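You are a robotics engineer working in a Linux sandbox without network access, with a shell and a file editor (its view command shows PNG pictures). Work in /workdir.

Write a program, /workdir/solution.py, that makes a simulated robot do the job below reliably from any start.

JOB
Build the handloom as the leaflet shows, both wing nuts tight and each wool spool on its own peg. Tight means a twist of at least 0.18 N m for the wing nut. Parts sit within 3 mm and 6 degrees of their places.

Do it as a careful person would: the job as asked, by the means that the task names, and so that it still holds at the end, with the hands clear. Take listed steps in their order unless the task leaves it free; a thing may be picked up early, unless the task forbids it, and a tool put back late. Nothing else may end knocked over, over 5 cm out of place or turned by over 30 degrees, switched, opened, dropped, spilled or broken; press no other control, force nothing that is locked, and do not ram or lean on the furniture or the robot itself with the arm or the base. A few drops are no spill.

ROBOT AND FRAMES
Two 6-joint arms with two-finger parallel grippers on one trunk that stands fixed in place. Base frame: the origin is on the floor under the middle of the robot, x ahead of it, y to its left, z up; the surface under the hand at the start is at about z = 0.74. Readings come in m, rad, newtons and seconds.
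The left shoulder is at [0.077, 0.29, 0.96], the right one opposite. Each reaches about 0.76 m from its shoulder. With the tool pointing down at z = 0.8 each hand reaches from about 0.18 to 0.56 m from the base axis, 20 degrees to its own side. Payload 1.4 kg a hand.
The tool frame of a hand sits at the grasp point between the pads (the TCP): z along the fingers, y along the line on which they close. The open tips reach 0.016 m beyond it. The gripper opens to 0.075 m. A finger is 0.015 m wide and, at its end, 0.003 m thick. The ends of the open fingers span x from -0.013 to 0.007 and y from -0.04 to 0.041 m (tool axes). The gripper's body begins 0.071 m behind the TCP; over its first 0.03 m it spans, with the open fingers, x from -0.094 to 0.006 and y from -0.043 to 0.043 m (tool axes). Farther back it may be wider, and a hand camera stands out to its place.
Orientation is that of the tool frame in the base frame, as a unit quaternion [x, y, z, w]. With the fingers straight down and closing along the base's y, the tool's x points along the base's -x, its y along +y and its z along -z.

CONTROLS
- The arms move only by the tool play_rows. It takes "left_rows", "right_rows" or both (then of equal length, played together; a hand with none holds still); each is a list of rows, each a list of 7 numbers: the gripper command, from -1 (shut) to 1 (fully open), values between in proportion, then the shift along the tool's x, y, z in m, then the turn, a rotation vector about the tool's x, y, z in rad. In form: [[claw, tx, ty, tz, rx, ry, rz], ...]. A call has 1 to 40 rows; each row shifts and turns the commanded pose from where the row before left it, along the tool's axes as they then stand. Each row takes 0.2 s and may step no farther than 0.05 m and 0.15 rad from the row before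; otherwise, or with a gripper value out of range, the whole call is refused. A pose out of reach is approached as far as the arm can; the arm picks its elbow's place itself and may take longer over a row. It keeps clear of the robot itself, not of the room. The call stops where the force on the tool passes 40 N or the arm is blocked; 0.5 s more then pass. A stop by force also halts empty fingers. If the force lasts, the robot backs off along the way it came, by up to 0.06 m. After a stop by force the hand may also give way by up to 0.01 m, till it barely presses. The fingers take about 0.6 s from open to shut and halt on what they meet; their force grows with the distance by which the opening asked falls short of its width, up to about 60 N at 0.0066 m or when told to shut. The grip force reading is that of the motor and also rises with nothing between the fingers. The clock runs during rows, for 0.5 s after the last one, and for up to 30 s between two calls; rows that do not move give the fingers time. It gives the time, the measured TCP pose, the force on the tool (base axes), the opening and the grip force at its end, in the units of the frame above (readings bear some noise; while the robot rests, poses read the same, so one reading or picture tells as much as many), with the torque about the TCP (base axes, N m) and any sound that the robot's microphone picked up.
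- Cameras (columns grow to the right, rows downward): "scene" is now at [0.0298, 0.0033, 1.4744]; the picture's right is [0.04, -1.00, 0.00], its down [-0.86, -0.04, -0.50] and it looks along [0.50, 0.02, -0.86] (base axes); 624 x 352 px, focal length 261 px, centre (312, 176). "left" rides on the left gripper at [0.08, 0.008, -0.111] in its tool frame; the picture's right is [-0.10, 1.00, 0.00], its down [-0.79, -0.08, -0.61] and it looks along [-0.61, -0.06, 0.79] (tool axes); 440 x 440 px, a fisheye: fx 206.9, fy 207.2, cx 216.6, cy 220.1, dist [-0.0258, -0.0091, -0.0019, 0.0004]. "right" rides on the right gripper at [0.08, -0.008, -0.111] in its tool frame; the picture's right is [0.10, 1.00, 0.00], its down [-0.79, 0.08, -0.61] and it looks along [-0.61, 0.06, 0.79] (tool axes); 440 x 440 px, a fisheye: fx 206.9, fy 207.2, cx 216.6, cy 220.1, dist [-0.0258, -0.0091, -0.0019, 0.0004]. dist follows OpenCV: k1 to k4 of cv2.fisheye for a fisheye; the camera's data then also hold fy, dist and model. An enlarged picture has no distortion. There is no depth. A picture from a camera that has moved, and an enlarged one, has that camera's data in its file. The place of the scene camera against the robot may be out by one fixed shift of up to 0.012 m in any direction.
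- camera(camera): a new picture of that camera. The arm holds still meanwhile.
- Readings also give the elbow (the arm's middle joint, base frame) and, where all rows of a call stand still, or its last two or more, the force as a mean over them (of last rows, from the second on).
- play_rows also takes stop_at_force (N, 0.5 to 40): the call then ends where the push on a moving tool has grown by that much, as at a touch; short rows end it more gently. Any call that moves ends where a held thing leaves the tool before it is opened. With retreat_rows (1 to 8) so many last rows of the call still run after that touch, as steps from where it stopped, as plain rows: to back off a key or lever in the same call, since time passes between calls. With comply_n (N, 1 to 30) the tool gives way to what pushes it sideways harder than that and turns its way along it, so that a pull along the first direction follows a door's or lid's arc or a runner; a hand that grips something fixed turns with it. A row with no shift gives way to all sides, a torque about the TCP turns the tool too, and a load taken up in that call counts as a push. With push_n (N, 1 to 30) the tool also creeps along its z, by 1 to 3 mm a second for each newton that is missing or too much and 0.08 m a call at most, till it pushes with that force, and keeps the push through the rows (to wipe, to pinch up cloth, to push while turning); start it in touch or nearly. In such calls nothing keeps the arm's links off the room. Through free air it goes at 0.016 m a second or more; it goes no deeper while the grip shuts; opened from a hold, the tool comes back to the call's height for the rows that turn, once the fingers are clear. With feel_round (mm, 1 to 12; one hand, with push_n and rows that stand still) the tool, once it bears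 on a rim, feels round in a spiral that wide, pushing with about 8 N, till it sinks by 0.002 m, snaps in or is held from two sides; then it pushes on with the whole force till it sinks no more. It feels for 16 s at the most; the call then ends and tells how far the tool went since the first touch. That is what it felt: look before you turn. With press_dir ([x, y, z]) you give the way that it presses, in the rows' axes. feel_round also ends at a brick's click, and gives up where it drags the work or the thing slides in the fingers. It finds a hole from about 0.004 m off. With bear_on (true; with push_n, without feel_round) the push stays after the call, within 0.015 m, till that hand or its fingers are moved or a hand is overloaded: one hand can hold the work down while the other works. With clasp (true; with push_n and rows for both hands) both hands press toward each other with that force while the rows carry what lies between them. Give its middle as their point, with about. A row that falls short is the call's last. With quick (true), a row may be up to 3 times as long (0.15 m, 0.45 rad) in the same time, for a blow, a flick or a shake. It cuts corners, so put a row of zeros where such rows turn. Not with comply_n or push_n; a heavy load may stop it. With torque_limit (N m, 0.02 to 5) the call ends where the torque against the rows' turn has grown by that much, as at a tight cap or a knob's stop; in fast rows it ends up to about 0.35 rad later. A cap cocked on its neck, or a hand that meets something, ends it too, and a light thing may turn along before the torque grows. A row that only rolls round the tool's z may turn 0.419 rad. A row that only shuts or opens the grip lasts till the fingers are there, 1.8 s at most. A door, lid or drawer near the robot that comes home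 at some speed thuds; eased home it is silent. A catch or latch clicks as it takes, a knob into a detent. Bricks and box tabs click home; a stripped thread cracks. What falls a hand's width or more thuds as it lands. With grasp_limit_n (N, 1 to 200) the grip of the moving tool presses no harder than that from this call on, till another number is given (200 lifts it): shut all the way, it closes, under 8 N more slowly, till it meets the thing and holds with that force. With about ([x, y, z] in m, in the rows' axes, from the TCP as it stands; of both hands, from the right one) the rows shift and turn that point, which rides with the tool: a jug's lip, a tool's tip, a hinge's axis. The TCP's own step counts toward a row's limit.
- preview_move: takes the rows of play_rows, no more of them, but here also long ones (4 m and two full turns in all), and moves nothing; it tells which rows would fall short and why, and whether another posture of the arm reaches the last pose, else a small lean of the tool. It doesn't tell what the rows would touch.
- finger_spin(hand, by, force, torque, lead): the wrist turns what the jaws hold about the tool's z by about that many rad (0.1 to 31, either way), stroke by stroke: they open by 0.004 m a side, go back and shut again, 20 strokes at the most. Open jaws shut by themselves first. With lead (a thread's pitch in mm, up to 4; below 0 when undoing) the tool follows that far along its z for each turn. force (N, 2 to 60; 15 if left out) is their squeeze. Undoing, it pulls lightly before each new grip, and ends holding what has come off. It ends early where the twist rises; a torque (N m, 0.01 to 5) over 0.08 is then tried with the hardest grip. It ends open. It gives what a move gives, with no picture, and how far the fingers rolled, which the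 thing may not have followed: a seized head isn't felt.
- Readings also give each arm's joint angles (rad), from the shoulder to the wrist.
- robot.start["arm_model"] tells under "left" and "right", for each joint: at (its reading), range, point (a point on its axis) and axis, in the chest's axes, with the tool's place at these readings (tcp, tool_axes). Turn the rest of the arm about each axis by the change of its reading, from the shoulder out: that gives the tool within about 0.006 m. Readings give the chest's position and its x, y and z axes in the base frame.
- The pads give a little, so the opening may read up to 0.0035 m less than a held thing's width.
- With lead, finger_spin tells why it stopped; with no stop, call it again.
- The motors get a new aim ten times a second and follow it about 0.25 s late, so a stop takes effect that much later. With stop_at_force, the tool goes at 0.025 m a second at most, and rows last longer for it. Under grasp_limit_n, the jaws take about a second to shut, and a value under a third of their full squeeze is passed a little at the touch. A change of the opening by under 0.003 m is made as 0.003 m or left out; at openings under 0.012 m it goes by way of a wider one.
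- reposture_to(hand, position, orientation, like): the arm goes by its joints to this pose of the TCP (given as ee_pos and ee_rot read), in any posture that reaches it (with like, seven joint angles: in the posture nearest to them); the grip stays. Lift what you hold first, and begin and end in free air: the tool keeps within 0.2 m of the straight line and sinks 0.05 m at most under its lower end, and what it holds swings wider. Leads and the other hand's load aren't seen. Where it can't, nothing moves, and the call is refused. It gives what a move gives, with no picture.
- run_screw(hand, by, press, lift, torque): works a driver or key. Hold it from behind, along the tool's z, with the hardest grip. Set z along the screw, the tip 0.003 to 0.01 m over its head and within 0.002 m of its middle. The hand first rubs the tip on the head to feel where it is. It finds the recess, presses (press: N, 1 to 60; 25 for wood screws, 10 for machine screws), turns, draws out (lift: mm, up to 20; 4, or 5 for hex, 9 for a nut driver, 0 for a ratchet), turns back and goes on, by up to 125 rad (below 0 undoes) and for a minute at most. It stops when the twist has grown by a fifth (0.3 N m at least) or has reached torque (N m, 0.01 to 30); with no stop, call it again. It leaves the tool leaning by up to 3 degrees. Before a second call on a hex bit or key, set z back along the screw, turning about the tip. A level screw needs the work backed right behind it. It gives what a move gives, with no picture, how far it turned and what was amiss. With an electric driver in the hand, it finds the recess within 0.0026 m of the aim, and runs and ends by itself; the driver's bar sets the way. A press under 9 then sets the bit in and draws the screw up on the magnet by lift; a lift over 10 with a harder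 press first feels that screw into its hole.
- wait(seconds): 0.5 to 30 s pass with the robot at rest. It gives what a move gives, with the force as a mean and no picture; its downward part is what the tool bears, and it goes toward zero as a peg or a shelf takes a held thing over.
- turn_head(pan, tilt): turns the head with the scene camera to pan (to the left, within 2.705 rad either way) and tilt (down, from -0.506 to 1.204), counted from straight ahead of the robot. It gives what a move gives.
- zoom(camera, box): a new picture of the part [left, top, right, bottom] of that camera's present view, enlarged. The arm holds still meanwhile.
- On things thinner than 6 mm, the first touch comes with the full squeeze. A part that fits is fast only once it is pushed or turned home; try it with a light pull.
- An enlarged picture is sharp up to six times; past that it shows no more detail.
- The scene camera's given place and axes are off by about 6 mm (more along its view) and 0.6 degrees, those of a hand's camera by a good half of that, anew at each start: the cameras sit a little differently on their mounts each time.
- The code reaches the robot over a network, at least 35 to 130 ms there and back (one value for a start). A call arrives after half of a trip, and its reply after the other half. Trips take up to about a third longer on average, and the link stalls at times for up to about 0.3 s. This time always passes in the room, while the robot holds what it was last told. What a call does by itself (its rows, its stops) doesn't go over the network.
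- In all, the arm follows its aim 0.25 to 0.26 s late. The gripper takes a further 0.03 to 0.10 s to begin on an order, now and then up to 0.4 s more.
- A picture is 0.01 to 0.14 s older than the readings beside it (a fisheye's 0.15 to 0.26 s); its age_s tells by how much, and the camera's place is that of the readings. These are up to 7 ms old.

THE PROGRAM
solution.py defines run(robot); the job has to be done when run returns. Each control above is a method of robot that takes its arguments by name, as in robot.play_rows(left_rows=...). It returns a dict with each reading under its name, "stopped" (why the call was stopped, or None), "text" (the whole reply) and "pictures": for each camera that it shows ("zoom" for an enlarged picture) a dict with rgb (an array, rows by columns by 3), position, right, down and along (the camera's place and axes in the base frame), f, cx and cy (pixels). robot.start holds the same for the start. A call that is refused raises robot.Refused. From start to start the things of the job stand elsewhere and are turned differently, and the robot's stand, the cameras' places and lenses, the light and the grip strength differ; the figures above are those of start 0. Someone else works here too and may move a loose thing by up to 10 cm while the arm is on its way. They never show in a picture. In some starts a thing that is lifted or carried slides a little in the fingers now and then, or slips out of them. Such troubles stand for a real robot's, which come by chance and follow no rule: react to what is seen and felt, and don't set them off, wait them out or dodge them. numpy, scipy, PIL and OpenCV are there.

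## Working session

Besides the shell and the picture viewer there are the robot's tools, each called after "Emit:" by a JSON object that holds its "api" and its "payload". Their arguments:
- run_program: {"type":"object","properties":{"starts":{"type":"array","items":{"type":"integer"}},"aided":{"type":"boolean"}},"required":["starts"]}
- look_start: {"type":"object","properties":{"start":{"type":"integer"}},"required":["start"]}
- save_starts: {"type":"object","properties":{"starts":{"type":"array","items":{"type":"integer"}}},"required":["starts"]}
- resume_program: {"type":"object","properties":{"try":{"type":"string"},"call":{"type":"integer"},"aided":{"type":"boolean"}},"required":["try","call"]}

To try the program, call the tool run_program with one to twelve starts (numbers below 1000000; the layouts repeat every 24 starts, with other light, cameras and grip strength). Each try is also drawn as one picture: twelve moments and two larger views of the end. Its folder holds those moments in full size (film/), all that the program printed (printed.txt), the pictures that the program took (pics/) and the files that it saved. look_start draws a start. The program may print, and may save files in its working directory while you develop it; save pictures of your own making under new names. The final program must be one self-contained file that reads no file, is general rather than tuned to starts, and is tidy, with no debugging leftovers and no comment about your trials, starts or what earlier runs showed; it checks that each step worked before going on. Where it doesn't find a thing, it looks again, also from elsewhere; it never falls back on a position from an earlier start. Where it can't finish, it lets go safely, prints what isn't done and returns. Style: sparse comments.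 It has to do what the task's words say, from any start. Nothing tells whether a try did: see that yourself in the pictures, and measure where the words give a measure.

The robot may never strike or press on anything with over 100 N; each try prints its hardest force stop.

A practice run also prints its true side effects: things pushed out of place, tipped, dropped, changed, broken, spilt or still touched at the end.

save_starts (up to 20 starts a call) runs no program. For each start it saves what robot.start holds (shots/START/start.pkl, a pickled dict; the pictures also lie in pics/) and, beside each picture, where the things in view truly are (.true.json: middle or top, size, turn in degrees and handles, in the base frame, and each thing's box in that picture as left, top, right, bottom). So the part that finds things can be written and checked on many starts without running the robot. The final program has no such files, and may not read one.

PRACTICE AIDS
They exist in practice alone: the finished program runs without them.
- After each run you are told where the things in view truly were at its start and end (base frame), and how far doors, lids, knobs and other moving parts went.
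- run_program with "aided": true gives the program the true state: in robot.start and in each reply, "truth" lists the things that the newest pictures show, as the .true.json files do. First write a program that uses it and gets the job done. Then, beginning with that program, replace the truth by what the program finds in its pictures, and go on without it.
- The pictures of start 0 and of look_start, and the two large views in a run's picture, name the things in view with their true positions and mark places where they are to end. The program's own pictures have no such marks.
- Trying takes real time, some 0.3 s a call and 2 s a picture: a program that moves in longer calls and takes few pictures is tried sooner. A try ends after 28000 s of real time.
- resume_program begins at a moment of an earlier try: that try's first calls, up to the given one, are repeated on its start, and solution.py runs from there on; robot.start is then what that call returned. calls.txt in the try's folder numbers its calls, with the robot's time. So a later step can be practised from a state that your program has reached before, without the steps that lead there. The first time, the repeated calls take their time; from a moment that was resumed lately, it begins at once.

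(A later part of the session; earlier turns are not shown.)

```bash
cd /workdir && cat src/e_plan.py src/f_parts.py src/g_survey.py
```

```text
# ---------------------------------------------------------------- clearance, paths and grasps

BACK_OFF, SPARE = 0.055, 0.012


def clearances(pieces, obstacles, cap):
    """Distances, up to cap, by posture, piece and obstacle."""
    out = np.full((len(pieces[0][1]), len(pieces), len(obstacles)), cap)
    backs = inv(np.array([node.T for node in obstacles]))
    middles, halves = (np.array([getattr(node.shape, key) for node in obstacles]) for key in ("middle", "half"))
    for i, (shape, T, margin) in enumerate(pieces):
        rel = backs[:, None] @ T
        at = rel[..., :3, :3] @ shape.middle + rel[..., :3, 3] - middles[:, None]
        near = (abs(at) - abs(rel[..., :3, :3]) @ shape.half - halves[:, None]).max(-1) < cap + margin
        for j in np.flatnonzero(near.any(1)):
            for rows in np.array_split(np.flatnonzero(near[j]), near[j].sum() // 60 + 1):
                P = shape.skin @ rel[j, rows, :3, :3].swapaxes(1, 2) + rel[j, rows, None, :3, 3]
                close = (abs(P - middles[j]) < halves[j] + cap + margin).all(-1)
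                d = np.full(close.shape, cap + margin)
                d[close] = obstacles[j].shape.distance(P[close])
                out[rows, i, j] = np.minimum(d.min(1) - margin, cap)
    return out


def clearance(arm, Q, obstacles, cap=0.025):
    pieces = arm.pieces(Q, arm.gap)
    if arm.held:
        pieces.append((arm.held.shape, arm.tool_at(Q) @ arm.held.local, 0.0))
    return clearances(pieces, obstacles, cap).min((1, 2))


def route(arm, goal, obstacles):
    """Postures from the arm's to goal with free straight ways between them."""
    ends = np.array([arm.q, goal])
    tools = arm.tool_at(ends)
    spare = np.minimum(clearance(arm, ends, obstacles), 0.025)

    def free(Q):
        away = np.linalg.norm(arm.tool_at(Q)[:, None, :3, 3] - tools[:, :3, 3], axis=2)
        need = np.minimum(0.02, (spare - 0.3 * abs(spare) - MM + 0.12 * away).min(1))
        return clearance(arm, Q, obstacles) > need

    rng = np.random.default_rng(0)
    ladders = np.vstack([backed(T, way, np.array([[0.04], [0.09], [0.15], [0.24]])) for T in tools for way in (0, 1)])
    for count in (0, 30, 100, 250):
        share = rng.uniform(-0.3, 1.3, (4 * count, 1)).clip(0, 1)
        T = arm.tool_at(ends[0] + share * (ends[1] - ends[0]) + rng.normal(0, count / 1000, (4 * count, 6)))
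        shift = rng.normal(0, 0.02 + count / 4000, (4 * count, 3)) + rng.uniform(0, 1, (4 * count, 1)) * [-0.04, 0, 0.2]
        Q, room = arm.solve(np.vstack([ladders, pose(shift) @ T]))
        Q = np.vstack([Q[room > 0][:count + 16], arm.joints(arm.home)[0]])
        Q = np.vstack([ends, Q[free(Q)]])
        low = np.maximum(1.02 - arm.tool_at(Q)[:, 2, 3], 0)
        length = np.linalg.norm((Q[:, None] - Q) * [1, 1, 1, 0.6, 0.5, 0.3], axis=2) + 0.08
        cost = length * (1 + (count > 0) * 8 * (low[:, None] + low))
        checked = set()
        for _ in range(60 + count):
            total, before = dijkstra(cost, indices=1, return_predecessors=True)
            if not np.isfinite(total[0]):
                break
            path = [0]
            while path[-1] != 1:
                path.append(before[path[-1]])
            for a, b in zip(path, path[1:]):
                if (a, b) not in checked and not free(np.linspace(Q[a], Q[b], int(length[a, b] / 0.025) + 2)[1:-1]).all():
                    cost[a, b] = cost[b, a] = np.inf
                    break
                checked.add((a, b))
            else:
                return Q[path]
    raise Setback("no free way for the %s arm" % arm.side)


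def backed(T, way, distance):
    """Tool poses drawn back along the fingers (way 0), upward (1) or between the two."""
    d = way * EZ - (1 - way) * T[..., :3, 2]
    return pose(d / np.linalg.norm(d, axis=-1, keepdims=True) * distance) @ T


class Grasps:
    """Tool poses in a part's frame, before and after the pads have squared it, with its width and a cost."""

    def __init__(self, shape, T, width, cost, square=None, gap=None):
        self.shape, self.T, self.width, self.cost = shape, T, width, cost
        self.square, self.gap = (T, width + SPARE) if square is None else (square, gap)

    def only(self, rows):
        return Grasps(self.shape, self.T[rows], self.width[rows], self.cost[rows], self.square[rows], self.gap[rows])

    def squared(self):
        return Grasps(self.shape, self.square, self.width, self.cost)

    def askew(self, tip, twist):
        """The same grasps with the hand tipped or twisted either way about the pads."""
        turn = np.cross(EZ, self.T[:, :3, 1]) * tip + EZ * twist
        T = np.vstack([moved(self.T @ pose(PAD), np.c_[0 * turn, side * turn]) for side in (1, -1)]) @ pose(-PAD)
        rest = self.width, self.cost + 10 * tip + 3 * twist, self.T, self.gap + 0.012 * (tip + twist)
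        return Grasps(self.shape, T, *(np.concatenate([x, x]) for x in rest))


def rate(arm, grasps, places, height, obstacles):
    """Costs, by place and grasp, of taking or leaving a part that goes straight up or down by height; and the ways in."""
    tools = (places[:, None] @ grasps.T).reshape(-1, 4, 4)
    widths, gaps = np.tile(grasps.width, len(places)), np.tile(grasps.gap, len(places))

    def toll(alive, T, opening):
        cost = np.full(len(tools), np.inf)
        rows = np.flatnonzero(alive)
        if len(rows):
            Q, room = arm.solve(T[rows].reshape(-1, 4, 4), 2)
            room = room.reshape(len(rows), -1).min(1)
            Q, rows, room = Q.reshape(len(rows), -1, 6)[room > 0], rows[room > 0], room[room > 0]
        if len(rows):
            d = clearances(arm.pieces(Q.reshape(-1, 6), np.repeat(opening[rows], Q.shape[1])), obstacles, 0.012)
            d = d.reshape(len(rows), Q.shape[1], -1).min(1)
            crowd = ((1 - d / 0.012) ** 4).sum(1)
            cost[rows] = np.where(d.min(1) > 1.2 * MM, 2 * np.maximum(1 - room / 0.3, 0) ** 2 + 2 * crowd, np.inf)
        return cost

    def backing(T, way):
        return np.stack([backed(T, way, BACK_OFF * k) for k in (0, 0.3, 0.65, 1)], 1)

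    def fouls(way):
        """Whether the open hand meets the part itself."""
        pieces = arm.hand_pieces(backing(grasps.T, way).reshape(-1, 4, 4), np.repeat(grasps.gap, 4))
        d = clearances(pieces, [Node("part", np.eye(4), grasps.shape)], 0.002)
        return np.tile(d.reshape(len(grasps.T), -1).min(1) < 1.2 * MM, len(places))

    rises = np.linspace(0, height, int(height / 0.02) + 2)
    alive = (tools[:, 2, 2] < -0.2) & (arm.joints(tools)[1] > -0.15) & (arm.joints(raised(tools, height))[1] > -0.15)
    alive = np.isfinite(toll(alive, tools[:, None], gaps))
    shut = toll(alive, raised(tools[:, None], rises), widths)
    ways = np.array([toll(np.isfinite(shut) & ~fouls(way), backing(tools, way), gaps) + 0.1 * way for way in (0, 1)])
    return ((shut + ways.min(0)) / 2).reshape(len(places), -1), ways.argmin(0).reshape(len(places), -1)


# ---------------------------------------------------------------- how the parts lie, how they are held and where they go

LEANS = np.arange(-20, 66, 7.5)
STEEP = LEANS[LEANS < 45]  # at greater leans the camera sees a long part end on
WOOL = {"red": (0.60, 0.19, 0.21), "blue": (0.16, 0.27, 0.57), "cream": (0.33, 0.34, 0.33), "orange": (0.53, 0.31, 0.16)}
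# Places on the tray's racks: x, y, z and heading.
RACKS = {"post": [(49, -200, 7, 0), (121, -200, 7, 0)], "lower beam": [(123, 0, 13.7, 0)], "top beam": [(53, 0, 13.7, 0)],
         "rod": [(0, -319.5, 21, 90)]}


def grip(point, yaw, lean):
    """The tool's pose with its pads at a point (mm), headed and leaned by so many degrees."""
    return pose(np.array(point) * MM, yaw=yaw * DEG) @ turned(EY, -lean * DEG) @ DOWN @ pose(-PAD)


def low(z, lean):
    return z + 2.4 * abs(np.sin(2 * lean * DEG))


class Kind:
    """A sort of part: its order of symmetry about z, the ways it can lie and its grasps."""

    def __init__(self, name, count, order, rests, *grasps):
        self.name, self.count, self.shape, self.racks = name, count, SHAPES[name], RACKS.get(name, [])
        rows = [(grip(point, yaw, lean), width * MM, cost) for family in grasps for point, yaw, lean, width, cost in family]
        self.grasps = Grasps(self.shape, *(np.array(column) for column in zip(*rows)))
        thin = self.grasps.only(self.grasps.width < THIN)
        self.families = [self.grasps] + [self.grasps.askew(tip * DEG, 0) for tip in (6, 12, 18, 24)]
        self.families += [thin.askew(0, twist * DEG) for twist in (20, 35, 50) if len(thin.T)]
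        self.same = yaws(order)
        if name == "rod":
            self.same = (turned(EY, span(45, 15) * DEG)[:, None] @ self.same).reshape(-1, 4, 4)
        self.stances = [self.resting(rot(np.array(turn) * DEG), np.arange(0, full, step)) for turn, full, step in rests]

    def resting(self, R, headings):
        """Poses that lay the part, turned by R and then to each heading, on z = 0 with its middle over the origin."""
        return turned(EZ, headings * DEG) @ pose(-np.r_[(R @ self.shape.middle)[:2], (self.shape.corners @ R[2]).min()], R)


UP = (0, 0, 0)
KINDS = {kind.name: kind for kind in (
    Kind("post", 2, 4, [], [((0, 0, 150), 0, a, 15.7, abs(a - 25) / 100) for a in np.arange(-20, 81, 10)]),
    Kind("lower beam", 1, 2, [(UP, 180, 3)],
         [((0, -118, 14), 90, a, 34, (a - 45) / 10) for a in (48, 50, 52)],
         [((0, y, low(9, a)), 90, a, 34, (y / 90) ** 2) for y in range(-90, 91, 30) for a in STEEP]),
    Kind("top beam", 1, 2, [(UP, 180, 3)],
         [((0, y, low(6, a)), 90, a, 34, (y / 90) ** 2) for y in range(-75, 76, 25) for a in STEEP]),
    Kind("rod", 1, 2, [(UP, 180, 3)], [((0, y, low(-1, a)), 90, a, 14, (y / 70) ** 2) for y in range(-60, 61, 20) for a in STEEP]),
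    Kind("spool", 4, 24, [(UP, 1, 1)], [((0, 0, z), 0, a, 37, abs(z - 30) / 40) for z in (28, 36) for a in LEANS]),
    Kind("bracket", 2, 1, [(UP, 360, 15)], [((0, 0, low(8, a)), yaw, a, 32, 0) for yaw in (0, 180) for a in LEANS],
         [((-46.5, 0, low(10, a)), yaw, a, 16, 1) for yaw in (0, 180) for a in LEANS],
         [((-17, 0, low(9, a)), yaw, a, 66, 1) for yaw in (90, -90) for a in LEANS]),
    Kind("nut", 2, 2, [(UP, 180, 18)], [((0, 0, low(7.8, a)), 0, a, 17, 0) for a in LEANS],
         [((0, 0, 13.5), 90, a, 41, 1) for a in LEANS], [((x, 0, 16), 0, a, 3.6, 2.5) for x in (-16, 16) for a in LEANS]))}


class Part(Node):
    def __init__(self, kind, T):
        super().__init__(kind.name, T, kind.shape)
        self.kind, self.slot, self.colour = kind, None, None
        self.refusals, self.alarms, self.doubted, self.tight = 0, 0, False, False

    def corners(self):
        return apply(self.T, self.shape.corners)


class Slot:
    """A part's place on the base, the heights above it at which it threads on, and the points that must line up."""

    def __init__(self, name, kind, place, gates, keys=((0, 0, 0),)):
        self.name, self.kind, self.part, self.setbacks = name, KINDS[kind], None, 0
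        self.seats = pose(np.array(place) * MM) @ (yaws(24) if kind == "nut" else self.kind.same)
        self.gates, self.keys = np.array(gates) * MM, np.array(keys) * MM
        self.top = self.gates[0, 0] + 0.018
        self.slack = 1.8 * MM if kind == "rod" else 2.7 * MM

    def suits(self, part):
        return part.kind is self.kind and part.slot is None and part.name in (self.kind.name, self.name)

    def done(self):
        return self.part is not None and not self.part.doubted and (self.part.tight or self.kind.name != "nut")


def leaflet_steps():
    sides = (("right", -100), ("left", 100))
    ends = ((0, -100, 0), (0, 100, 0))
    corners = ((-8, -8, 0), (8, 8, 0))
    return ([Slot(side + " post", "post", (40, y, 6.5), [(19.5, 0.9)], corners) for side, y in sides[::-1]]
            + [Slot("lower beam", "lower beam", (40, 0, 41.3), [(163, 2.5), (134, 2), (70, 1.1)], ends)]
            + [Slot(side + " bracket", "bracket", (40, y, 111), [(93.5, 2), (64, 0.9)], corners) for side, y in sides]
            + [Slot("heddle rod", "rod", (4.7, 0, 125.4), [(13, 1.1)], ends)]
            + [Slot("top beam", "top beam", (40, 0, 175.6), [(29, 1.1)], ends)]
            + [Slot(side + " wing nut", "nut", (40, y, 200), [(4.5, 0.7)]) for side, y in sides[::-1]]
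            + [Slot(colour + " spool", "spool", (-46.1, y, 25.7), [(30, 1.1)]) for colour, y in zip(WOOL, PEGS[::-1])])


# ---------------------------------------------------------------- finding things

SURE = 0.63
LEVELS = TABLE + np.array([0, 6, 13.7, 31.7]) * MM


def patch(middle, x, y, step):
    return middle + grid(span(x, step), span(y, step), [0])


def refine(view, node, known):
    """Fit one thing to a view; gives how sure the match is."""
    family = [node] + [n for n in known if node in n.chain()[1:]]
    fit([view], family, {node: spread(4, 0.01, 0.01, 6)}, known, (5, 4, 2, 1.5))
    return agreement(family)


def search(view, node, stances, spots, cover, slack=2, wood=None):
    """Try a thing in each stance at each spot, ignoring what `cover` hides; gives the likeliest poses with their scores."""
    rest = copy.copy(view)
    rest.maps = {slack: view.edge_map(slack) * (1 - cv2.dilate(silhouette(view, cover), np.ones((3, 3))))}
    cells = np.unique(np.floor(spots[:, :2] / 0.16), axis=0, return_inverse=True)[1].ravel()
    found = []
    for group in (spots[cells == k] for k in np.unique(cells)):
        steps = group - group.mean(0)
        for stance in stances:
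            node.T = pose(group.mean(0)) @ stance
            score = sweep(rest, [node], node, np.c_[steps, 0 * steps], slack=slack, most=110)
            if wood is not None:
                inner = 0.8 * node.shape.skin[::len(node.shape.skin) // 40] + 0.2 * node.shape.middle
                uv, J = view.slope(apply(node.T, inner))
                share = view.sample(uv + np.einsum("nij,kj->kni", J, steps), wood).mean((1, 2))
                score *= np.minimum(0.3 + share, 1)
            found.append((score.max(), pose(group[score.argmax()]) @ stance))
    return sorted(found, key=lambda f: -f[0])[:8]


class Scene:
    """What stands on the table."""

    def __init__(self):
        self.tray, self.base, self.leaflet = (Node(name, np.eye(4), SHAPES[name]) for name in ("tray", "base", "leaflet"))
        self.racks, self.floor = (Node(name, np.eye(4), SHAPES[name], self.tray) for name in ("racks", "floor"))
        self.marks = [self.tray, self.racks, self.base]
        self.parts, self.slots = [], leaflet_steps()
        self.white = np.ones(3)

    def loose(self):
        return [part for part in self.parts if part.parent is None]

    def nearest_seat(self, part, slot):
        return slot.seats[np.linalg.norm(between(self.base.T @ slot.seats, part.T[None])[:, 3:], axis=1).argmin()]

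    def offset(self, part, seat, keys):
        """How far the part's key points are from where they would be in a seat: sideways and upward."""
        d = apply(part.T, keys) - apply(self.base.T @ seat, keys)
        return np.linalg.norm(d[:, :2], axis=1).max(), d[:, 2].max()

    def seat(self, part, slot):
        part.T = self.base.T @ self.nearest_seat(part, slot)
        part.ride(self.base)
        part.slot, slot.part = slot, part

    def lose(self, part):
        self.parts.remove(part)
        if part.slot:
            part.slot.part = None

    def locate(self, view, node, spots, turn, step, known):
        """Keep a large thing where it still matches, else search for it."""
        was, things = node.T, known + self.marks + self.parts
        if node.p.any() and refine(view, node, things) > 0.5:
            if norm(between(was, node.T) * [1, 1, 1, 0, 0, 0.15]) < 4 * MM:
                node.T = was
            return
        found = []
        for _, node.T in search(view, node, turned(EZ, span(turn, step) * DEG), spots, known, 4):
            found.append((refine(view, node, things), node.T))
        sure, node.T = max(found, key=lambda f: f[0])
        if sure < 0.3:
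            node.T = was
            raise Setback("the %s is not to be seen" % node.name)

    def settle(self, view, part):
        """Slide a part along the line of sight onto the lowest surface where it has room."""
        T, P = part.T, apply(part.T, part.shape.skin)
        middle, bottom = P.mean(0), part.corners()[:, 2].min()
        sole = ((0.7 * P + 0.3 * middle) * [1, 1, 0] + (bottom + 2.5 * MM) * EZ)[P[:, 2] < P[:, 2].min() + 1.5 * MM]
        sight = middle - view.eye.p
        for level in LEVELS:
            shift = sight * (level - bottom) / sight[2]
            part.T = pose(shift) @ T
            if all(n.shape.distance(apply(inv(n.T), sole + shift)).min() > 0 for n in (self.floor, self.racks, self.base)):
                break

    def guesses(self, view, part, known):
        """Batches of scored poses to try: in the racks, lying on the table, lying on the base."""
        yield [(0.6, self.tray.T @ pose(np.array(place) * MM, yaw=yaw * DEG)) for *place, yaw in part.kind.racks]
        rgb = cv2.blur(view.rgb, (3, 3)) / self.white
        warm = np.clip(((rgb[..., 0] - rgb[..., 2]) / (rgb.sum(2) + 0.1) - 0.02) / 0.04, 0, 1).astype(np.float32)
        wood = warm * (1 - silhouette(view, known))
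        spots = apply(self.tray.T, patch([0.1, 0, FLOOR - TABLE], 0.315, 0.6, 0.003))
        uv = view.project(spots + 0.02 * EZ)
        spots = spots[view.inside(uv) & (view.sample(uv, cv2.blur(wood, (41, 41)))[:, 0] > 0.05)]
        for stances in part.kind.stances:
            yield search(view, part, stances, spots, known, wood=None if part.kind.name == "spool" else wood)
        spots = apply(self.base.T, patch([0, 0, 0.0257], 0.075, 0.135, 0.003))
        for stances in part.kind.stances:
            yield search(view, part, stances, spots, [n for n in known if n is not self.base])

    def find(self, view, kind, hands):
        """Look for one more part of a kind."""
        part, known = Part(kind, np.eye(4)), hands + self.marks + self.parts + [self.leaflet]
        best, where = 0.0, None
        for lying, batch in enumerate(self.guesses(view, part, known)):
            for score, part.T in batch:
                if score > 0.3 and refine(view, part, known) > 0.3:
                    if lying:
                        self.settle(view, part)
                    sure = (3 * refine(view, part, known) + score) / 4
                    core = apply(part.T, 0.7 * part.shape.skin + 0.3 * part.shape.middle)
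                    if sure > best and all((n.shape.distance(apply(inv(n.T), core)) < 0).mean() < 0.1 for n in self.parts):
                        best, where = sure, part.T
            if best > SURE:
                break
        self.note("   find", kind.name, "%.2f" % best, where if where is None else where[:3, 3])
        if best > SURE:
            part.T = where
            self.parts.append(part)
        return best > SURE

    def find_missing(self, view, hands):
        for kind in KINDS.values():
            while sum(part.kind is kind for part in self.parts) < kind.count and self.find(view, kind, hands):
                if kind.name == "spool":
                    self.parts[-1].colour = self.colour(view, self.parts[-1])
        spools = [part for part in self.parts if part.kind.name == "spool"]
        if spools:
            apart = [[norm(spool.colour - wool) for wool in WOOL.values()] for spool in spools]
            for i, k in zip(*linear_sum_assignment(apart)):
                spools[i].name = list(WOOL)[k] + " spool"

    def colour(self, view, spool):
        P = spool.shape.skin[abs(spool.shape.skin[:, 2] - 0.025) < 0.012]
        eye = apply(inv(spool.T), view.eye.p)
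        P = apply(spool.T, P[P[:, :2] @ eye[:2] > 0.011 * norm(eye[:2])])
        rgb = np.median(view.sample(view.project(P)), axis=0) / self.white
        return rgb / rgb.sum()

    def update(self, view, hands):
        """Bring the model up to date from a view of the whole table."""
        first = not self.leaflet.p.any()
        if not first:
            things = self.marks + [part for part in self.parts if part not in hands]
            fit([view], things, {view.eye.parent: spread(5, 8, 0.5, 0.3)}, things + hands, (6, 4, 2, 1.5))
        self.locate(view, self.tray, patch([0.46, -0.03, TABLE], 0.16, 0.2, 0.004), 6, 1, hands)
        middle = apply(self.tray.T, [-0.075, 0, FLOOR - TABLE])
        self.locate(view, self.base, patch(middle, 0.11, 0.11, 0.004), 30, 3, hands + [self.tray])
        if first:
            flat = spread(9, 0.01, 0.01, 1)
            fit([view], self.marks, {view.eye.parent: spread(0.1, 8, 0.6, 0.01), self.tray: flat, self.base: flat}, self.marks)
            self.locate(view, self.leaflet, patch(apply(self.tray.T, [0.22, 0, 0]), 0.08, 0.1, 0.004), 20, 2, self.marks)
            beside = apply(self.tray.T, grid(span(0.15, 0.01), [-0.42, 0.42], [0]))
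            self.white = np.median(view.sample(view.project(beside)), axis=0)
        for part in [part for part in self.parts if part.parent in (None, self.base)]:
            was = part.T
            refine(view, part, hands + self.marks + self.parts)
            amiss = part.points > 15 and part.match < 0.5
            self.note("   check", part.name, "%.2f %d" % (part.match, part.points), part.p - was[:3, 3])
            if part.slot:
                part.doubted, part.T = part.doubted or amiss or norm(part.p - was[:3, 3]) > 6 * MM, was
            elif amiss:
                self.lose(part)
        self.find_missing(view, hands)
```

```bash
cd /workdir && cat src/h_cell.py src/i_job.py
```

```text
# ---------------------------------------------------------------- the workplace, as the robot sees it

ON_TABLE = spread(2, 0.1, 0.1, 3)


class Cell(Scene):
    def __init__(self, robot):
        super().__init__()
        self.robot, self.head, self.stale = robot, None, False
        self.rng = np.random.default_rng(0)
        self.arms = [Arm(robot, side) for side in ("left", "right")]
        self.room = [Node("stand", np.eye(4), STAND), Node("table", np.eye(4), TABLETOP), self.floor, self.leaflet]

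    def other(self, arm):
        return self.arms[arm is self.arms[0]]

    def obstacles(self, *but):
        return [n for n in self.room + self.marks + self.parts if n not in but]

    def blockers(self, own):
        return self.marks + self.parts + own.body[:5] + self.other(own).body

    def survey(self):
        """With both arms out of the way, go over the table with the head's camera."""
        for arm in self.arms:
            self.park(arm)
        pictures = [self.robot.camera(camera="scene")["pictures"]["scene"]]
        self.head = self.head or Node("head", camera_pose(pictures[0]))
        for left, top in itertools.product((0, 208, 416), (70, 187)):
            pictures.append(self.robot.zoom(camera="scene", box=[left, top, left + 208, top + 117])["pictures"]["zoom"])
        view = overhead([View(picture, self.head) for picture in pictures], np.array([0.15, -0.74]), np.array([0.9, 0.66]))
        self.update(view, [arm.held for arm in self.arms if arm.held] + self.arms[0].body + self.arms[1].body)
        self.stale = False
        return view

    def calibrate(self, arm):
        """Find how the camera sits on the hand, from its view of the fingers."""
        basis = np.diag(spread(2.5, 2.5, 0.4, 0.4))
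        for gap in (0.06, 0.016):
            arm.jaws(gap, rows=4)
            views = arm.pictures(np.vstack([apply(n.T, n.shape.corners[:16]) for n in arm.tips]))
            if gap > 0.05:
                steps = grid(span(7, 0.7), span(7, 0.7), span(9, 3), [0], [0], [0]) @ freedom(arm.eye.T, arm.eye, 1).T
                arm.eye.T = moved(arm.eye.T, steps[sweep(views[0], arm.tips, arm.eye, steps, arm.body[:4], 1).argmax()])
            cov = fit(views, arm.tips, {arm.eye: basis}, arm.body[:4], (4, 3, 2, 1.5))[arm.eye]
            basis = np.linalg.cholesky(4 * cov)

    def look(self, arm, foci=(), target=None, leeway=ON_TABLE, play=0.5):
        """Fix the hand's pose against the things in view, along with that of the loose parts, a target and a held part."""
        views, blockers = arm.pictures(*foci), self.blockers(arm)
        things = [n for n in self.marks + self.parts if n is not arm.held]
        before, anchor = {n: n.local for n in self.marks + self.parts}, arm.anchor
        arm.forget()
        doubt = arm.doubt(arm.q)
        blur = (norm(doubt[3:]) + norm(doubt[:3]) / 0.25) / DEG
        free = {part: ON_TABLE for part in self.loose()}
        free.update({arm.tool: doubt, self.base: spread(play, 0.05, 0.05, 0.6 * play)})
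        if target:
            free[target] = leeway
        for wide in (min(2 * blur, 9) * (blur > 1), 9):
            steps = grid([0], [0], [0], span(wide, 0.4), span(wide, 0.4), span(0.7 * wide, 1.5)) @ freedom(arm.eye.T, arm.eye, 1).T
            best = steps[sweep(views[0], things, arm.tool, steps, blockers, 2, arm.eye.p).argmax()]
            arm.tool.T = turned(best[3:], 1, arm.eye.p) @ arm.tool.T
            fit(views[:1], things, {arm.tool: doubt}, blockers, (5, 3), {n: MM for n in things})
            if agreement(things) > 0.5:
                break
            arm.update(arm.q)
        trust = {n: 0.5 * MM for n in things if n not in free}
        for thorough in (False, True):
            if arm.held:
                free[arm.held] = self.regrip(arm, views, blockers, thorough)
            if target:
                self.pick_out(target, views, blockers, thorough)
            cov = fit(views, self.marks + self.parts, free, blockers, (4, 3, 2, 1.5), trust)
            amiss = [n for n in (arm.held, target) if n and n.points > 25 and n.match < 0.6]
            if not amiss:
                break
        fair = agreement(things) > 0.4
        for node in before:
            if not fair or (node in free and node.match < (0.45 if node in (target, arm.held, self.base) else 0.7)):
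                node.local = before[node]
        if fair:
            arm.learn(arm.q, arm.tool.T, cov[arm.tool])
        arm.update(arm.q)
        if not fair:
            raise Setback("the %s camera does not show what it should" % arm.side)
        for part in self.loose():
            if part.points > 40 and part.match < 0.3 and norm(part.p - arm.tool.p) < 0.25 and part.alarms < 2:
                self.stale, part.alarms = True, part.alarms + 1
        if arm.held:
            arm.held.doubted = arm.held in amiss and arm.held.match < 0.45
            arm.anchor = anchor if arm.held.doubted else arm.anchor
        if target in amiss and target.match < 0.45:
            raise Missing("the %s is not where it was" % target.name)
        return views

    def pick_out(self, part, views, blockers, thorough):
        """Find a nut's heading on its stud; if need be, a part that hangs above its seat, or a loose one that lies a little off."""
        if part.slot and part.kind.name == "nut":
            hunt(views, part, part.T @ yaws(30)[:15], np.eye(4), grid([0], [0], span(1 + 8 * thorough, 1), [0], [0], [0]), blockers)
        elif part.slot and thorough:
            poses = raised(part.T, np.arange(0, part.slot.top, 0.01))
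            hunt(views, part, poses, np.eye(4), grid([0], [0], span(5, 1), [0], [0], [0]), blockers)
        elif thorough:
            poses = turned(EZ, span(12, 4) * DEG, part.p) @ part.T
            hunt(views, part, poses, np.eye(4), grid(span(12, 1), span(12, 1), [0], [0], [0], [0]), blockers)

    def regrip(self, arm, views, blockers, thorough):
        """Find whether the held part has slid or swung between the pads; gives its remaining freedom."""
        part, pads = arm.held, arm.tool.T @ pose(PAD)
        part.local = arm.anchor
        fine = min(0.05 / np.linalg.norm(part.corners() - pads[:3, 3], axis=1).max(), 1.4)
        slide, swing = (12, 40) if thorough else (3, 0)
        poses = turned(pads[:3, 1], span(swing, 10) * DEG, pads[:3, 3]) @ part.T
        tries = grid(span(slide, 1), [0], span(slide, 1), [0], span(6, fine), [0])
        hunt(views, part, poses, pads, tries, blockers, 0.4 / np.clip(part.points, 5, 100))
        arm.anchor = part.local
        return freedom(pads, part, [0.8, 0.5, 0.8, 0.7, 1.5, 0.7])

    def travel(self, arm, T):
        self.park(self.other(arm))
        way = route(arm, arm.postures(T[None])[0], self.obstacles(arm.held) + self.other(arm).body)
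        arm.lag, arm.parked = (arm.lag + np.outer([-1, 1], FRICTION)) / 2, False
        arm.follow([q for a, b in zip(way, way[1:]) for q in arm.steps(a, b, 0.03)])

    def park(self, arm):
        if not arm.parked:
            self.travel(arm, arm.home)
            arm.go_home()

    def tour(self, arm):
        """Learn the arm's errors from a few places high over the tray."""
        self.calibrate(arm)
        for x, y, z, yaw, lean in ((0.30, 0.3, 1.03, -10, 5), (0.40, 0.12, 1.06, -50, 25), (0.36, 0.30, 1.01, -70, 20)):
            T = pose((x, self.base.p[1] + y * arm.out, z)) @ grip((0, 0, 0), yaw * arm.out, lean)
            if arm.solve(T)[1] > 0:
                self.travel(arm, T)
                self.look(arm, play=2.5)

    def lookouts(self, arm, target, distance, *see_through):
        """Free tool poses from which the hand's camera has a clear view of a point, the steepest views first."""
        R = np.array([grip((0, 0, 0), yaw, lean) for lean in range(-10, 66, 15) for yaw in span(150, 15)])
        sight = R[:, :3, :3] @ [-0.3, 0, 0.95]
        T = pose(target - distance * sight - R[:, :3, :3] @ arm.eye.local[:3, 3], R[:, :3, :3])
        Q, room = arm.solve(T)
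        keep = np.flatnonzero(room > 0.15)
        if len(keep):
            keep = keep[clearance(arm, Q[keep], self.obstacles()) > 0.02]
        for node in self.obstacles(*see_through):
            back = inv(node.T)
            keep = keep[~node.shape.hides(apply(back, target), apply(back, target - distance * sight[keep]))]
        return T[keep]

    def scout(self, wanted):
        """Go over the table with the hands' cameras till wanted() finds something."""
        for x, y in itertools.product((0.22, 0.05, -0.12), (-0.3, 0.3, -0.1, 0.1)):
            spot, arm = apply(self.tray.T, [x, y, 0.04]), self.arms[y < 0]
            for T in self.lookouts(arm, spot, 0.3)[:1]:
                self.travel(arm, T)
                view = overhead(self.look(arm), spot[:2] - 0.16, spot[:2] + 0.16)
                self.find_missing(view, arm.body[:4])
            if wanted():
                return


# ---------------------------------------------------------------- taking and setting parts

NUDGES = np.array([(0, 0, 0), (0, 0, 0), (1, 0, 0), (-1, 0, 0), (0, 1, 0), (0, -1, 0)]) * MM
LIFT, DETOUR = 0.04, 6.0


class Handler(Cell):
    def costs(self, arm, part, grasps, places, height):
        return rate(arm, grasps, places, height, self.obstacles(part))

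    def fitting(self, arm, part, grasps, slot):
        """Costs and ways out, by seat and grasp, of fitting a part; a pinch on a thin edge is too weak for that."""
        cost, way = self.costs(arm, part, grasps.squared(), self.base.T @ slot.seats, slot.top)
        return np.where(grasps.width < THIN, np.inf, cost), way

    def rests(self, part):
        """Poses on the tray or beside it, well clear of everything, where a part can be set down for a new grasp."""
        spots = patch([0, 0, 0], 0.12, 0.48, 0.04)
        spots[:, 2] = (FLOOR - TABLE) * (abs(spots[:, 1]) < 0.37)
        spots, others = apply(self.tray.T, spots), [n for n in self.marks + self.parts if n is not part]
        room = np.min([n.shape.distance(apply(inv(n.T), spots + 0.007 * EZ)) for n in others], 0)
        found = []
        for spot in spots[np.argsort(np.hypot(*(spots - self.base.p)[:, :2].T) - 4 * np.minimum(room, 0.08))]:
            if len(found) < 120:
                places = pose(spot) @ part.kind.resting(np.eye(3), np.arange(0, 360, 30))
                found += list(places[clearances([(part.shape, places, 0)], others, 0.02).min((1, 2)) > 0.008])
        return np.reshape(found, (-1, 4, 4))

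    def onward(self, part, slot):
        """The resting poses from which some arm can take a part to its slot, and the cost of that."""
        places, grasps = self.rests(part), part.kind.grasps
        total = np.full(len(places), np.inf)
        for arm in self.arms if len(places) else ():
            put = self.fitting(arm, part, grasps, slot)[0].min(0) + grasps.cost
            best = np.argsort(put)[:8]
            total = np.minimum(total, (self.costs(arm, part, grasps.only(best), places, LIFT)[0] + put[best]).min(1))
        best = np.argsort(total)[:30]
        return places[best], np.minimum(total[best], 4 * DETOUR)

    def plan(self, slot, parts):
        """The best way to take one of some parts, in a grasp that can fit it or else set it down; None if there is none."""
        plans, takes, onward = [(np.inf, None)], [], {}

        def best():
            return min(plans, key=lambda plan: plan[0])

        def add(put, arm, part, grasps, take, way):
            turn, i = np.unravel_index((take + put).argmin(), take.shape)
            plans.append((take[turn, i] + put[i], (arm, part, slot.kind.same[turn], grasps.only(i), way[turn, i])))

        for grasps, part, arm in itertools.product(slot.kind.families, parts, self.arms):
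            if grasps is slot.kind.grasps or best()[0] > grasps.cost.min() + 2:
                take, way = self.costs(arm, part, grasps, part.T @ slot.kind.same, LIFT)
                take = take + grasps.cost + self.rng.uniform(0, min(slot.setbacks, 3), take.shape)
                rows = np.flatnonzero(np.isfinite(take.min(0)))
                if len(rows):
                    takes.append((arm, part, grasps.only(rows), take[:, rows], way[:, rows]))
                    add(self.fitting(arm, part, grasps.only(rows), slot)[0].min(0), *takes[-1])
        for arm, part, grasps, take, way in takes:
            if best()[0] > take.min() + DETOUR:
                places, then = onward[part] = onward.get(part) or self.onward(part, slot)
                if len(places):
                    put = self.costs(arm, part, grasps.squared(), places, LIFT)[0] + then[:, None]
                    add(put.min(0) + DETOUR - 2, arm, part, grasps, take, way)
        self.cost = best()[0]
        return best()[1]

    def slot_for(self, part):
        return next(slot for slot in self.slots if slot.suits(part) and not slot.part)

    def clear_way(self, slot, parts):
        """A plan to take up the thing that keeps the hands from some parts."""
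        near = sorted(self.loose(), key=lambda other: min(norm(other.p - part.p) for part in parts))
        for other in [other for other in near if other not in parts][:4]:
            self.parts.remove(other)
            freed = self.plan(slot, parts)
            self.parts.append(other)
            if freed:
                return self.plan(self.slot_for(other), [other])

    def fetch(self, slot):
        """Take up a part for a slot; one that is on its way into it is not drawn out again."""
        parts = list(filter(slot.suits, self.parts))
        offsets = [self.offset(part, self.nearest_seat(part, slot), slot.keys) for part in parts]
        begun = [part for part, (side, above) in zip(parts, offsets) if side < 0.012 and -0.012 < above < slot.gates[-1, 0] - 2.5 * MM]
        plan = self.plan(slot, begun or parts) or self.clear_way(slot, begun or parts)
        if not plan:
            raise Setback("no way to bring the %s" % slot.name)
        arm, part, turn, grasp, way = plan
        part.T = part.T @ turn
        self.note("plan", slot.name, arm.side, "%.1f" % self.cost, part.name, part.p, apply(grasp.T, PAD), grasp.T[:3, 2],
                  "skew %.0f" % (norm(between(grasp.T, grasp.square)[3:]) / DEG), way)
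        self.take(arm, part, grasp, way)
        if part in begun:
            arm.bound = slot
        else:
            arm.glide(raised(arm.tool.T, LIFT), 0.004)
            self.look(arm, [part.corners()])
            self.withdraw(arm)

    def steer(self, arm, where, back, keys, close, look):
        """Approach and look till the key points, which ride with the tool, are where they would be with it at where()."""
        for _ in range(4):
            arm.approach(where(), back)
            look()
            miss = apply(where(), keys()) - apply(arm.tool.T, keys())
            self.note("  steer", miss[np.linalg.norm(miss, axis=1).argmax()])
            miss = np.linalg.norm(miss * [1, 1, 0.35], axis=1).max()
            if miss < close:
                return
        if miss > close + 3 * MM:
            raise Setback("the %s hand does not come to its place" % arm.side)

    def take(self, arm, part, grasp, way):
        def at(distance):
            return backed(part.T @ grasp.T, way, distance)

        def look():
            self.look(arm, [apply(at(0), box(-20, 20, -30, 30, 0, 20) * MM)], part)
            if self.stale:
                raise Setback("something has been moved")

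        arm.jaws(grasp.gap)
        self.travel(arm, at(BACK_OFF))
        look()
        back = (at(0.014) - at(0))[:3, 3]
        self.steer(arm, lambda: at(0.022), back, lambda: [PAD], 2.5 * MM, look)
        self.steer(arm, lambda: at(0), back, lambda: [PAD], 1.3 * MM, look)
        arm.jaws(0, rows=3, grasp_limit_n=25 if part.kind.name == "spool" or grasp.width < THIN else 200)
        self.note("gap", arm.gap, grasp.width)
        if not max(0.75 * grasp.width - 2 * MM, EMPTY) < arm.gap < 1.1 * grasp.width + 4 * MM:
            raise Setback("the %s is not in the fingers" % part.name)
        part.ride(arm.tool)
        slid = pose(-PAD) @ part.local @ grasp.T @ pose(PAD)
        part.local = pose(slid[:3, 3] * [1, 0, 1] + PAD, rot(rotvec(slid[:3, :3]) * EY)) @ pose(-PAD) @ inv(grasp.square)
        arm.held, arm.anchor, part.points = part, part.local, 100

    def lower(self, arm, seat, slot=None):
        """Bring the held part straight down to a pose in the base's frame, lining it up afresh at each of a slot's gates."""
        part, keys = arm.held, slot.keys if slot else np.zeros((1, 3))

        def at(height, nudge=NUDGES[0]):
            return pose(nudge + height * EZ) @ self.base.T @ seat @ inv(part.local)

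        def look():
            spots = apply(part.T, keys)
            spots = spots if np.ptp(spots, axis=0).max() > 0.1 else spots.mean(0)[None]
            self.look(arm, [p + box(-15, 15, -15, 15, -15, 20) * MM for p in spots])
            if slot and part.doubted:
                raise Setback("the %s has shifted in the fingers" % part.name)
            return self.offset(part, seat, keys)

        if not arm.bound:
            self.travel(arm, at(slot.top if slot else 0.03))
        side, above = look()
        for height, close in slot.gates if slot and not arm.bound else ():
            for nudge in NUDGES:
                self.steer(arm, lambda: at(height + 0.004, nudge), 0.014 * EZ, lambda: apply(part.local, keys), close, look)
                arm.glide(at(max(height - 0.007, -0.003), nudge), 0.002)
                side, above = look()
                self.note("gate", height, side, above)
                if above < max(height - 2.5 * MM, 1.5 * MM):
                    break
            else:
                raise Setback("the %s does not go on" % part.name)
        arm.bound = slot
        for press in (0.003, 0.008, 0.014):
            if above > 1.2 * MM or (slot and side > 0.7 * slot.slack):
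                arm.glide(at(-press if above > 1.2 * MM else MM), 0.003)
                before, (side, above) = above, look()
                self.note("down", side, above)
                if before - 0.7 * MM < above < 4 * MM and above > 1.2 * MM:
                    break

    def let_go(self, arm):
        """Open the fingers; a part that was going into a slot counts as fitted till it is checked."""
        part, slot, arm.held, arm.bound = arm.held, arm.bound, None, None
        part.ride(None)
        part.doubted = bool(slot)
        if slot:
            self.seat(part, slot)
        arm.unclamp(arm.gap + SPARE + 2 * MM)

    def in_hand(self, arm):
        return Grasps(arm.held.shape, inv(arm.held.local)[None], np.array([arm.gap]), np.zeros(1))

    def set_down(self, arm):
        """Leave the held part on the tray, where it can be taken in a better grasp."""
        part = arm.held
        places, onward = self.onward(part, self.slot_for(part))
        if len(places):
            cost, way = self.costs(arm, part, self.in_hand(arm), places, LIFT)
            cost = cost[:, 0] + onward
        if not len(places) or not np.isfinite(cost.min()):
            raise Setback("no place to set the %s down" % part.name)
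        place = places[cost.argmin()]
        self.note("set down", place[:3, 3], "%.1f" % cost.min())
        self.lower(arm, inv(self.base.T) @ place)
        self.let_go(arm)
        part.T, part.refusals = pose(np.r_[part.p[:2], place[2, 3]], yaw=yaw_of(part.T)), 0
        arm.glide(backed(arm.tool.T, way[cost.argmin(), 0], BACK_OFF), 0.006)
        self.look(arm, [part.corners()], part)

    def deliver(self, arm, slot):
        """Fit the held part, or set it down if this grasp does not serve."""
        part = arm.held
        cost, way = (x[:, 0] for x in self.fitting(arm, part, self.in_hand(arm), slot))
        turns = np.cumprod([np.roll(cost, k) < 3 for k in range(1, 9)], 0).sum(0) * (slot.kind.name == "nut")
        best = (cost - 0.3 * turns).argmin()
        self.note("deliver", "%.1f" % cost[best], turns[best])
        if not arm.bound and (cost[best] > 2 * DETOUR or part.refusals > 2):
            return self.set_down(arm)
        part.refusals += 1
        if arm.bound:
            turns[best] = 0
        self.lower(arm, self.nearest_seat(part, slot) if arm.bound else slot.seats[best], slot)
        if turns[best]:
            self.swing(arm, part, arm.tool.T, np.arange(1, 3 * turns[best] + 1) * 5 * DEG, 3 * MM)
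        self.let_go(arm)
        arm.glide(backed(arm.tool.T, way[best], BACK_OFF), 0.006)
        self.inspect(arm, part)

    def swing(self, arm, nut, start, angles, press):
        """Turn the tool clockwise about a nut's axis, through angles from a pose."""
        arm.follow(arm.postures(raised(turned(EZ, -angles, nut.p) @ start, -press)))

    def inspect(self, arm, part):
        """Check that a fitted part is in its seat; one that is not counts as loose again, or as lost."""
        seat, slot, part.doubted = part.local, part.slot, False
        try:
            self.look(arm, [part.corners()], part, spread(1, 1, 1.5, 3))
        except Missing:
            self.lose(part)
            raise
        off = between(seat, part.local)
        self.note("inspect", off[:3], (off[3:] / DEG).round(1).tolist(), "%.2f %d" % (part.match, part.points))
        if norm(off[:3]) > slot.slack or norm(off[3:5]) > 5.5 * DEG:
            part.ride(None)
            part.slot = slot.part = None
            raise Setback("the %s is not in its seat" % slot.name)
        part.local = pose(np.r_[seat[:2, 3], part.local[2, 3]], yaw=yaw_of(part.local)) if part.kind.name == "nut" else seat

    def verify(self, slot):
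        """Have a hand's camera tell whether a slot holds its part."""
        part = slot.part
        if part is None:
            part = Part(slot.kind, self.base.T @ slot.seats[0])
            part.name, part.colour = (slot.name, WOOL[slot.name.split()[0]]) if slot.kind.name == "spool" else (part.name, None)
        middle = apply(part.T, part.shape.middle)
        for arm in self.arms[::1 if middle[1] > 0 else -1]:
            for T in self.lookouts(arm, middle, 0.22, part)[:1]:
                self.travel(arm, T)
                if slot.part is None:
                    self.parts.append(part)
                    self.seat(part, slot)
                return self.inspect(arm, part)

    def withdraw(self, arm):
        """Get the hand, with what it holds, straight out into free air."""
        ways = []
        for way in (1,) if arm.held else (0, 1):
            Q, room = arm.solve(backed(arm.tool.T, way, np.arange(0.005, 0.22, 0.005)[:, None]))
            free = clearance(arm, Q, self.obstacles(arm.held))
            end = np.argmax(np.r_[(free > 0.01) | (room < -0.1), True][:len(Q)])
            ways.append((free[:end + 1].mean() - (room[end] < -0.1), list(Q[:end + 1])))
        path = max(ways, key=lambda w: w[0])[1]
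        if len(path) > 1:
            arm.follow(path)
```

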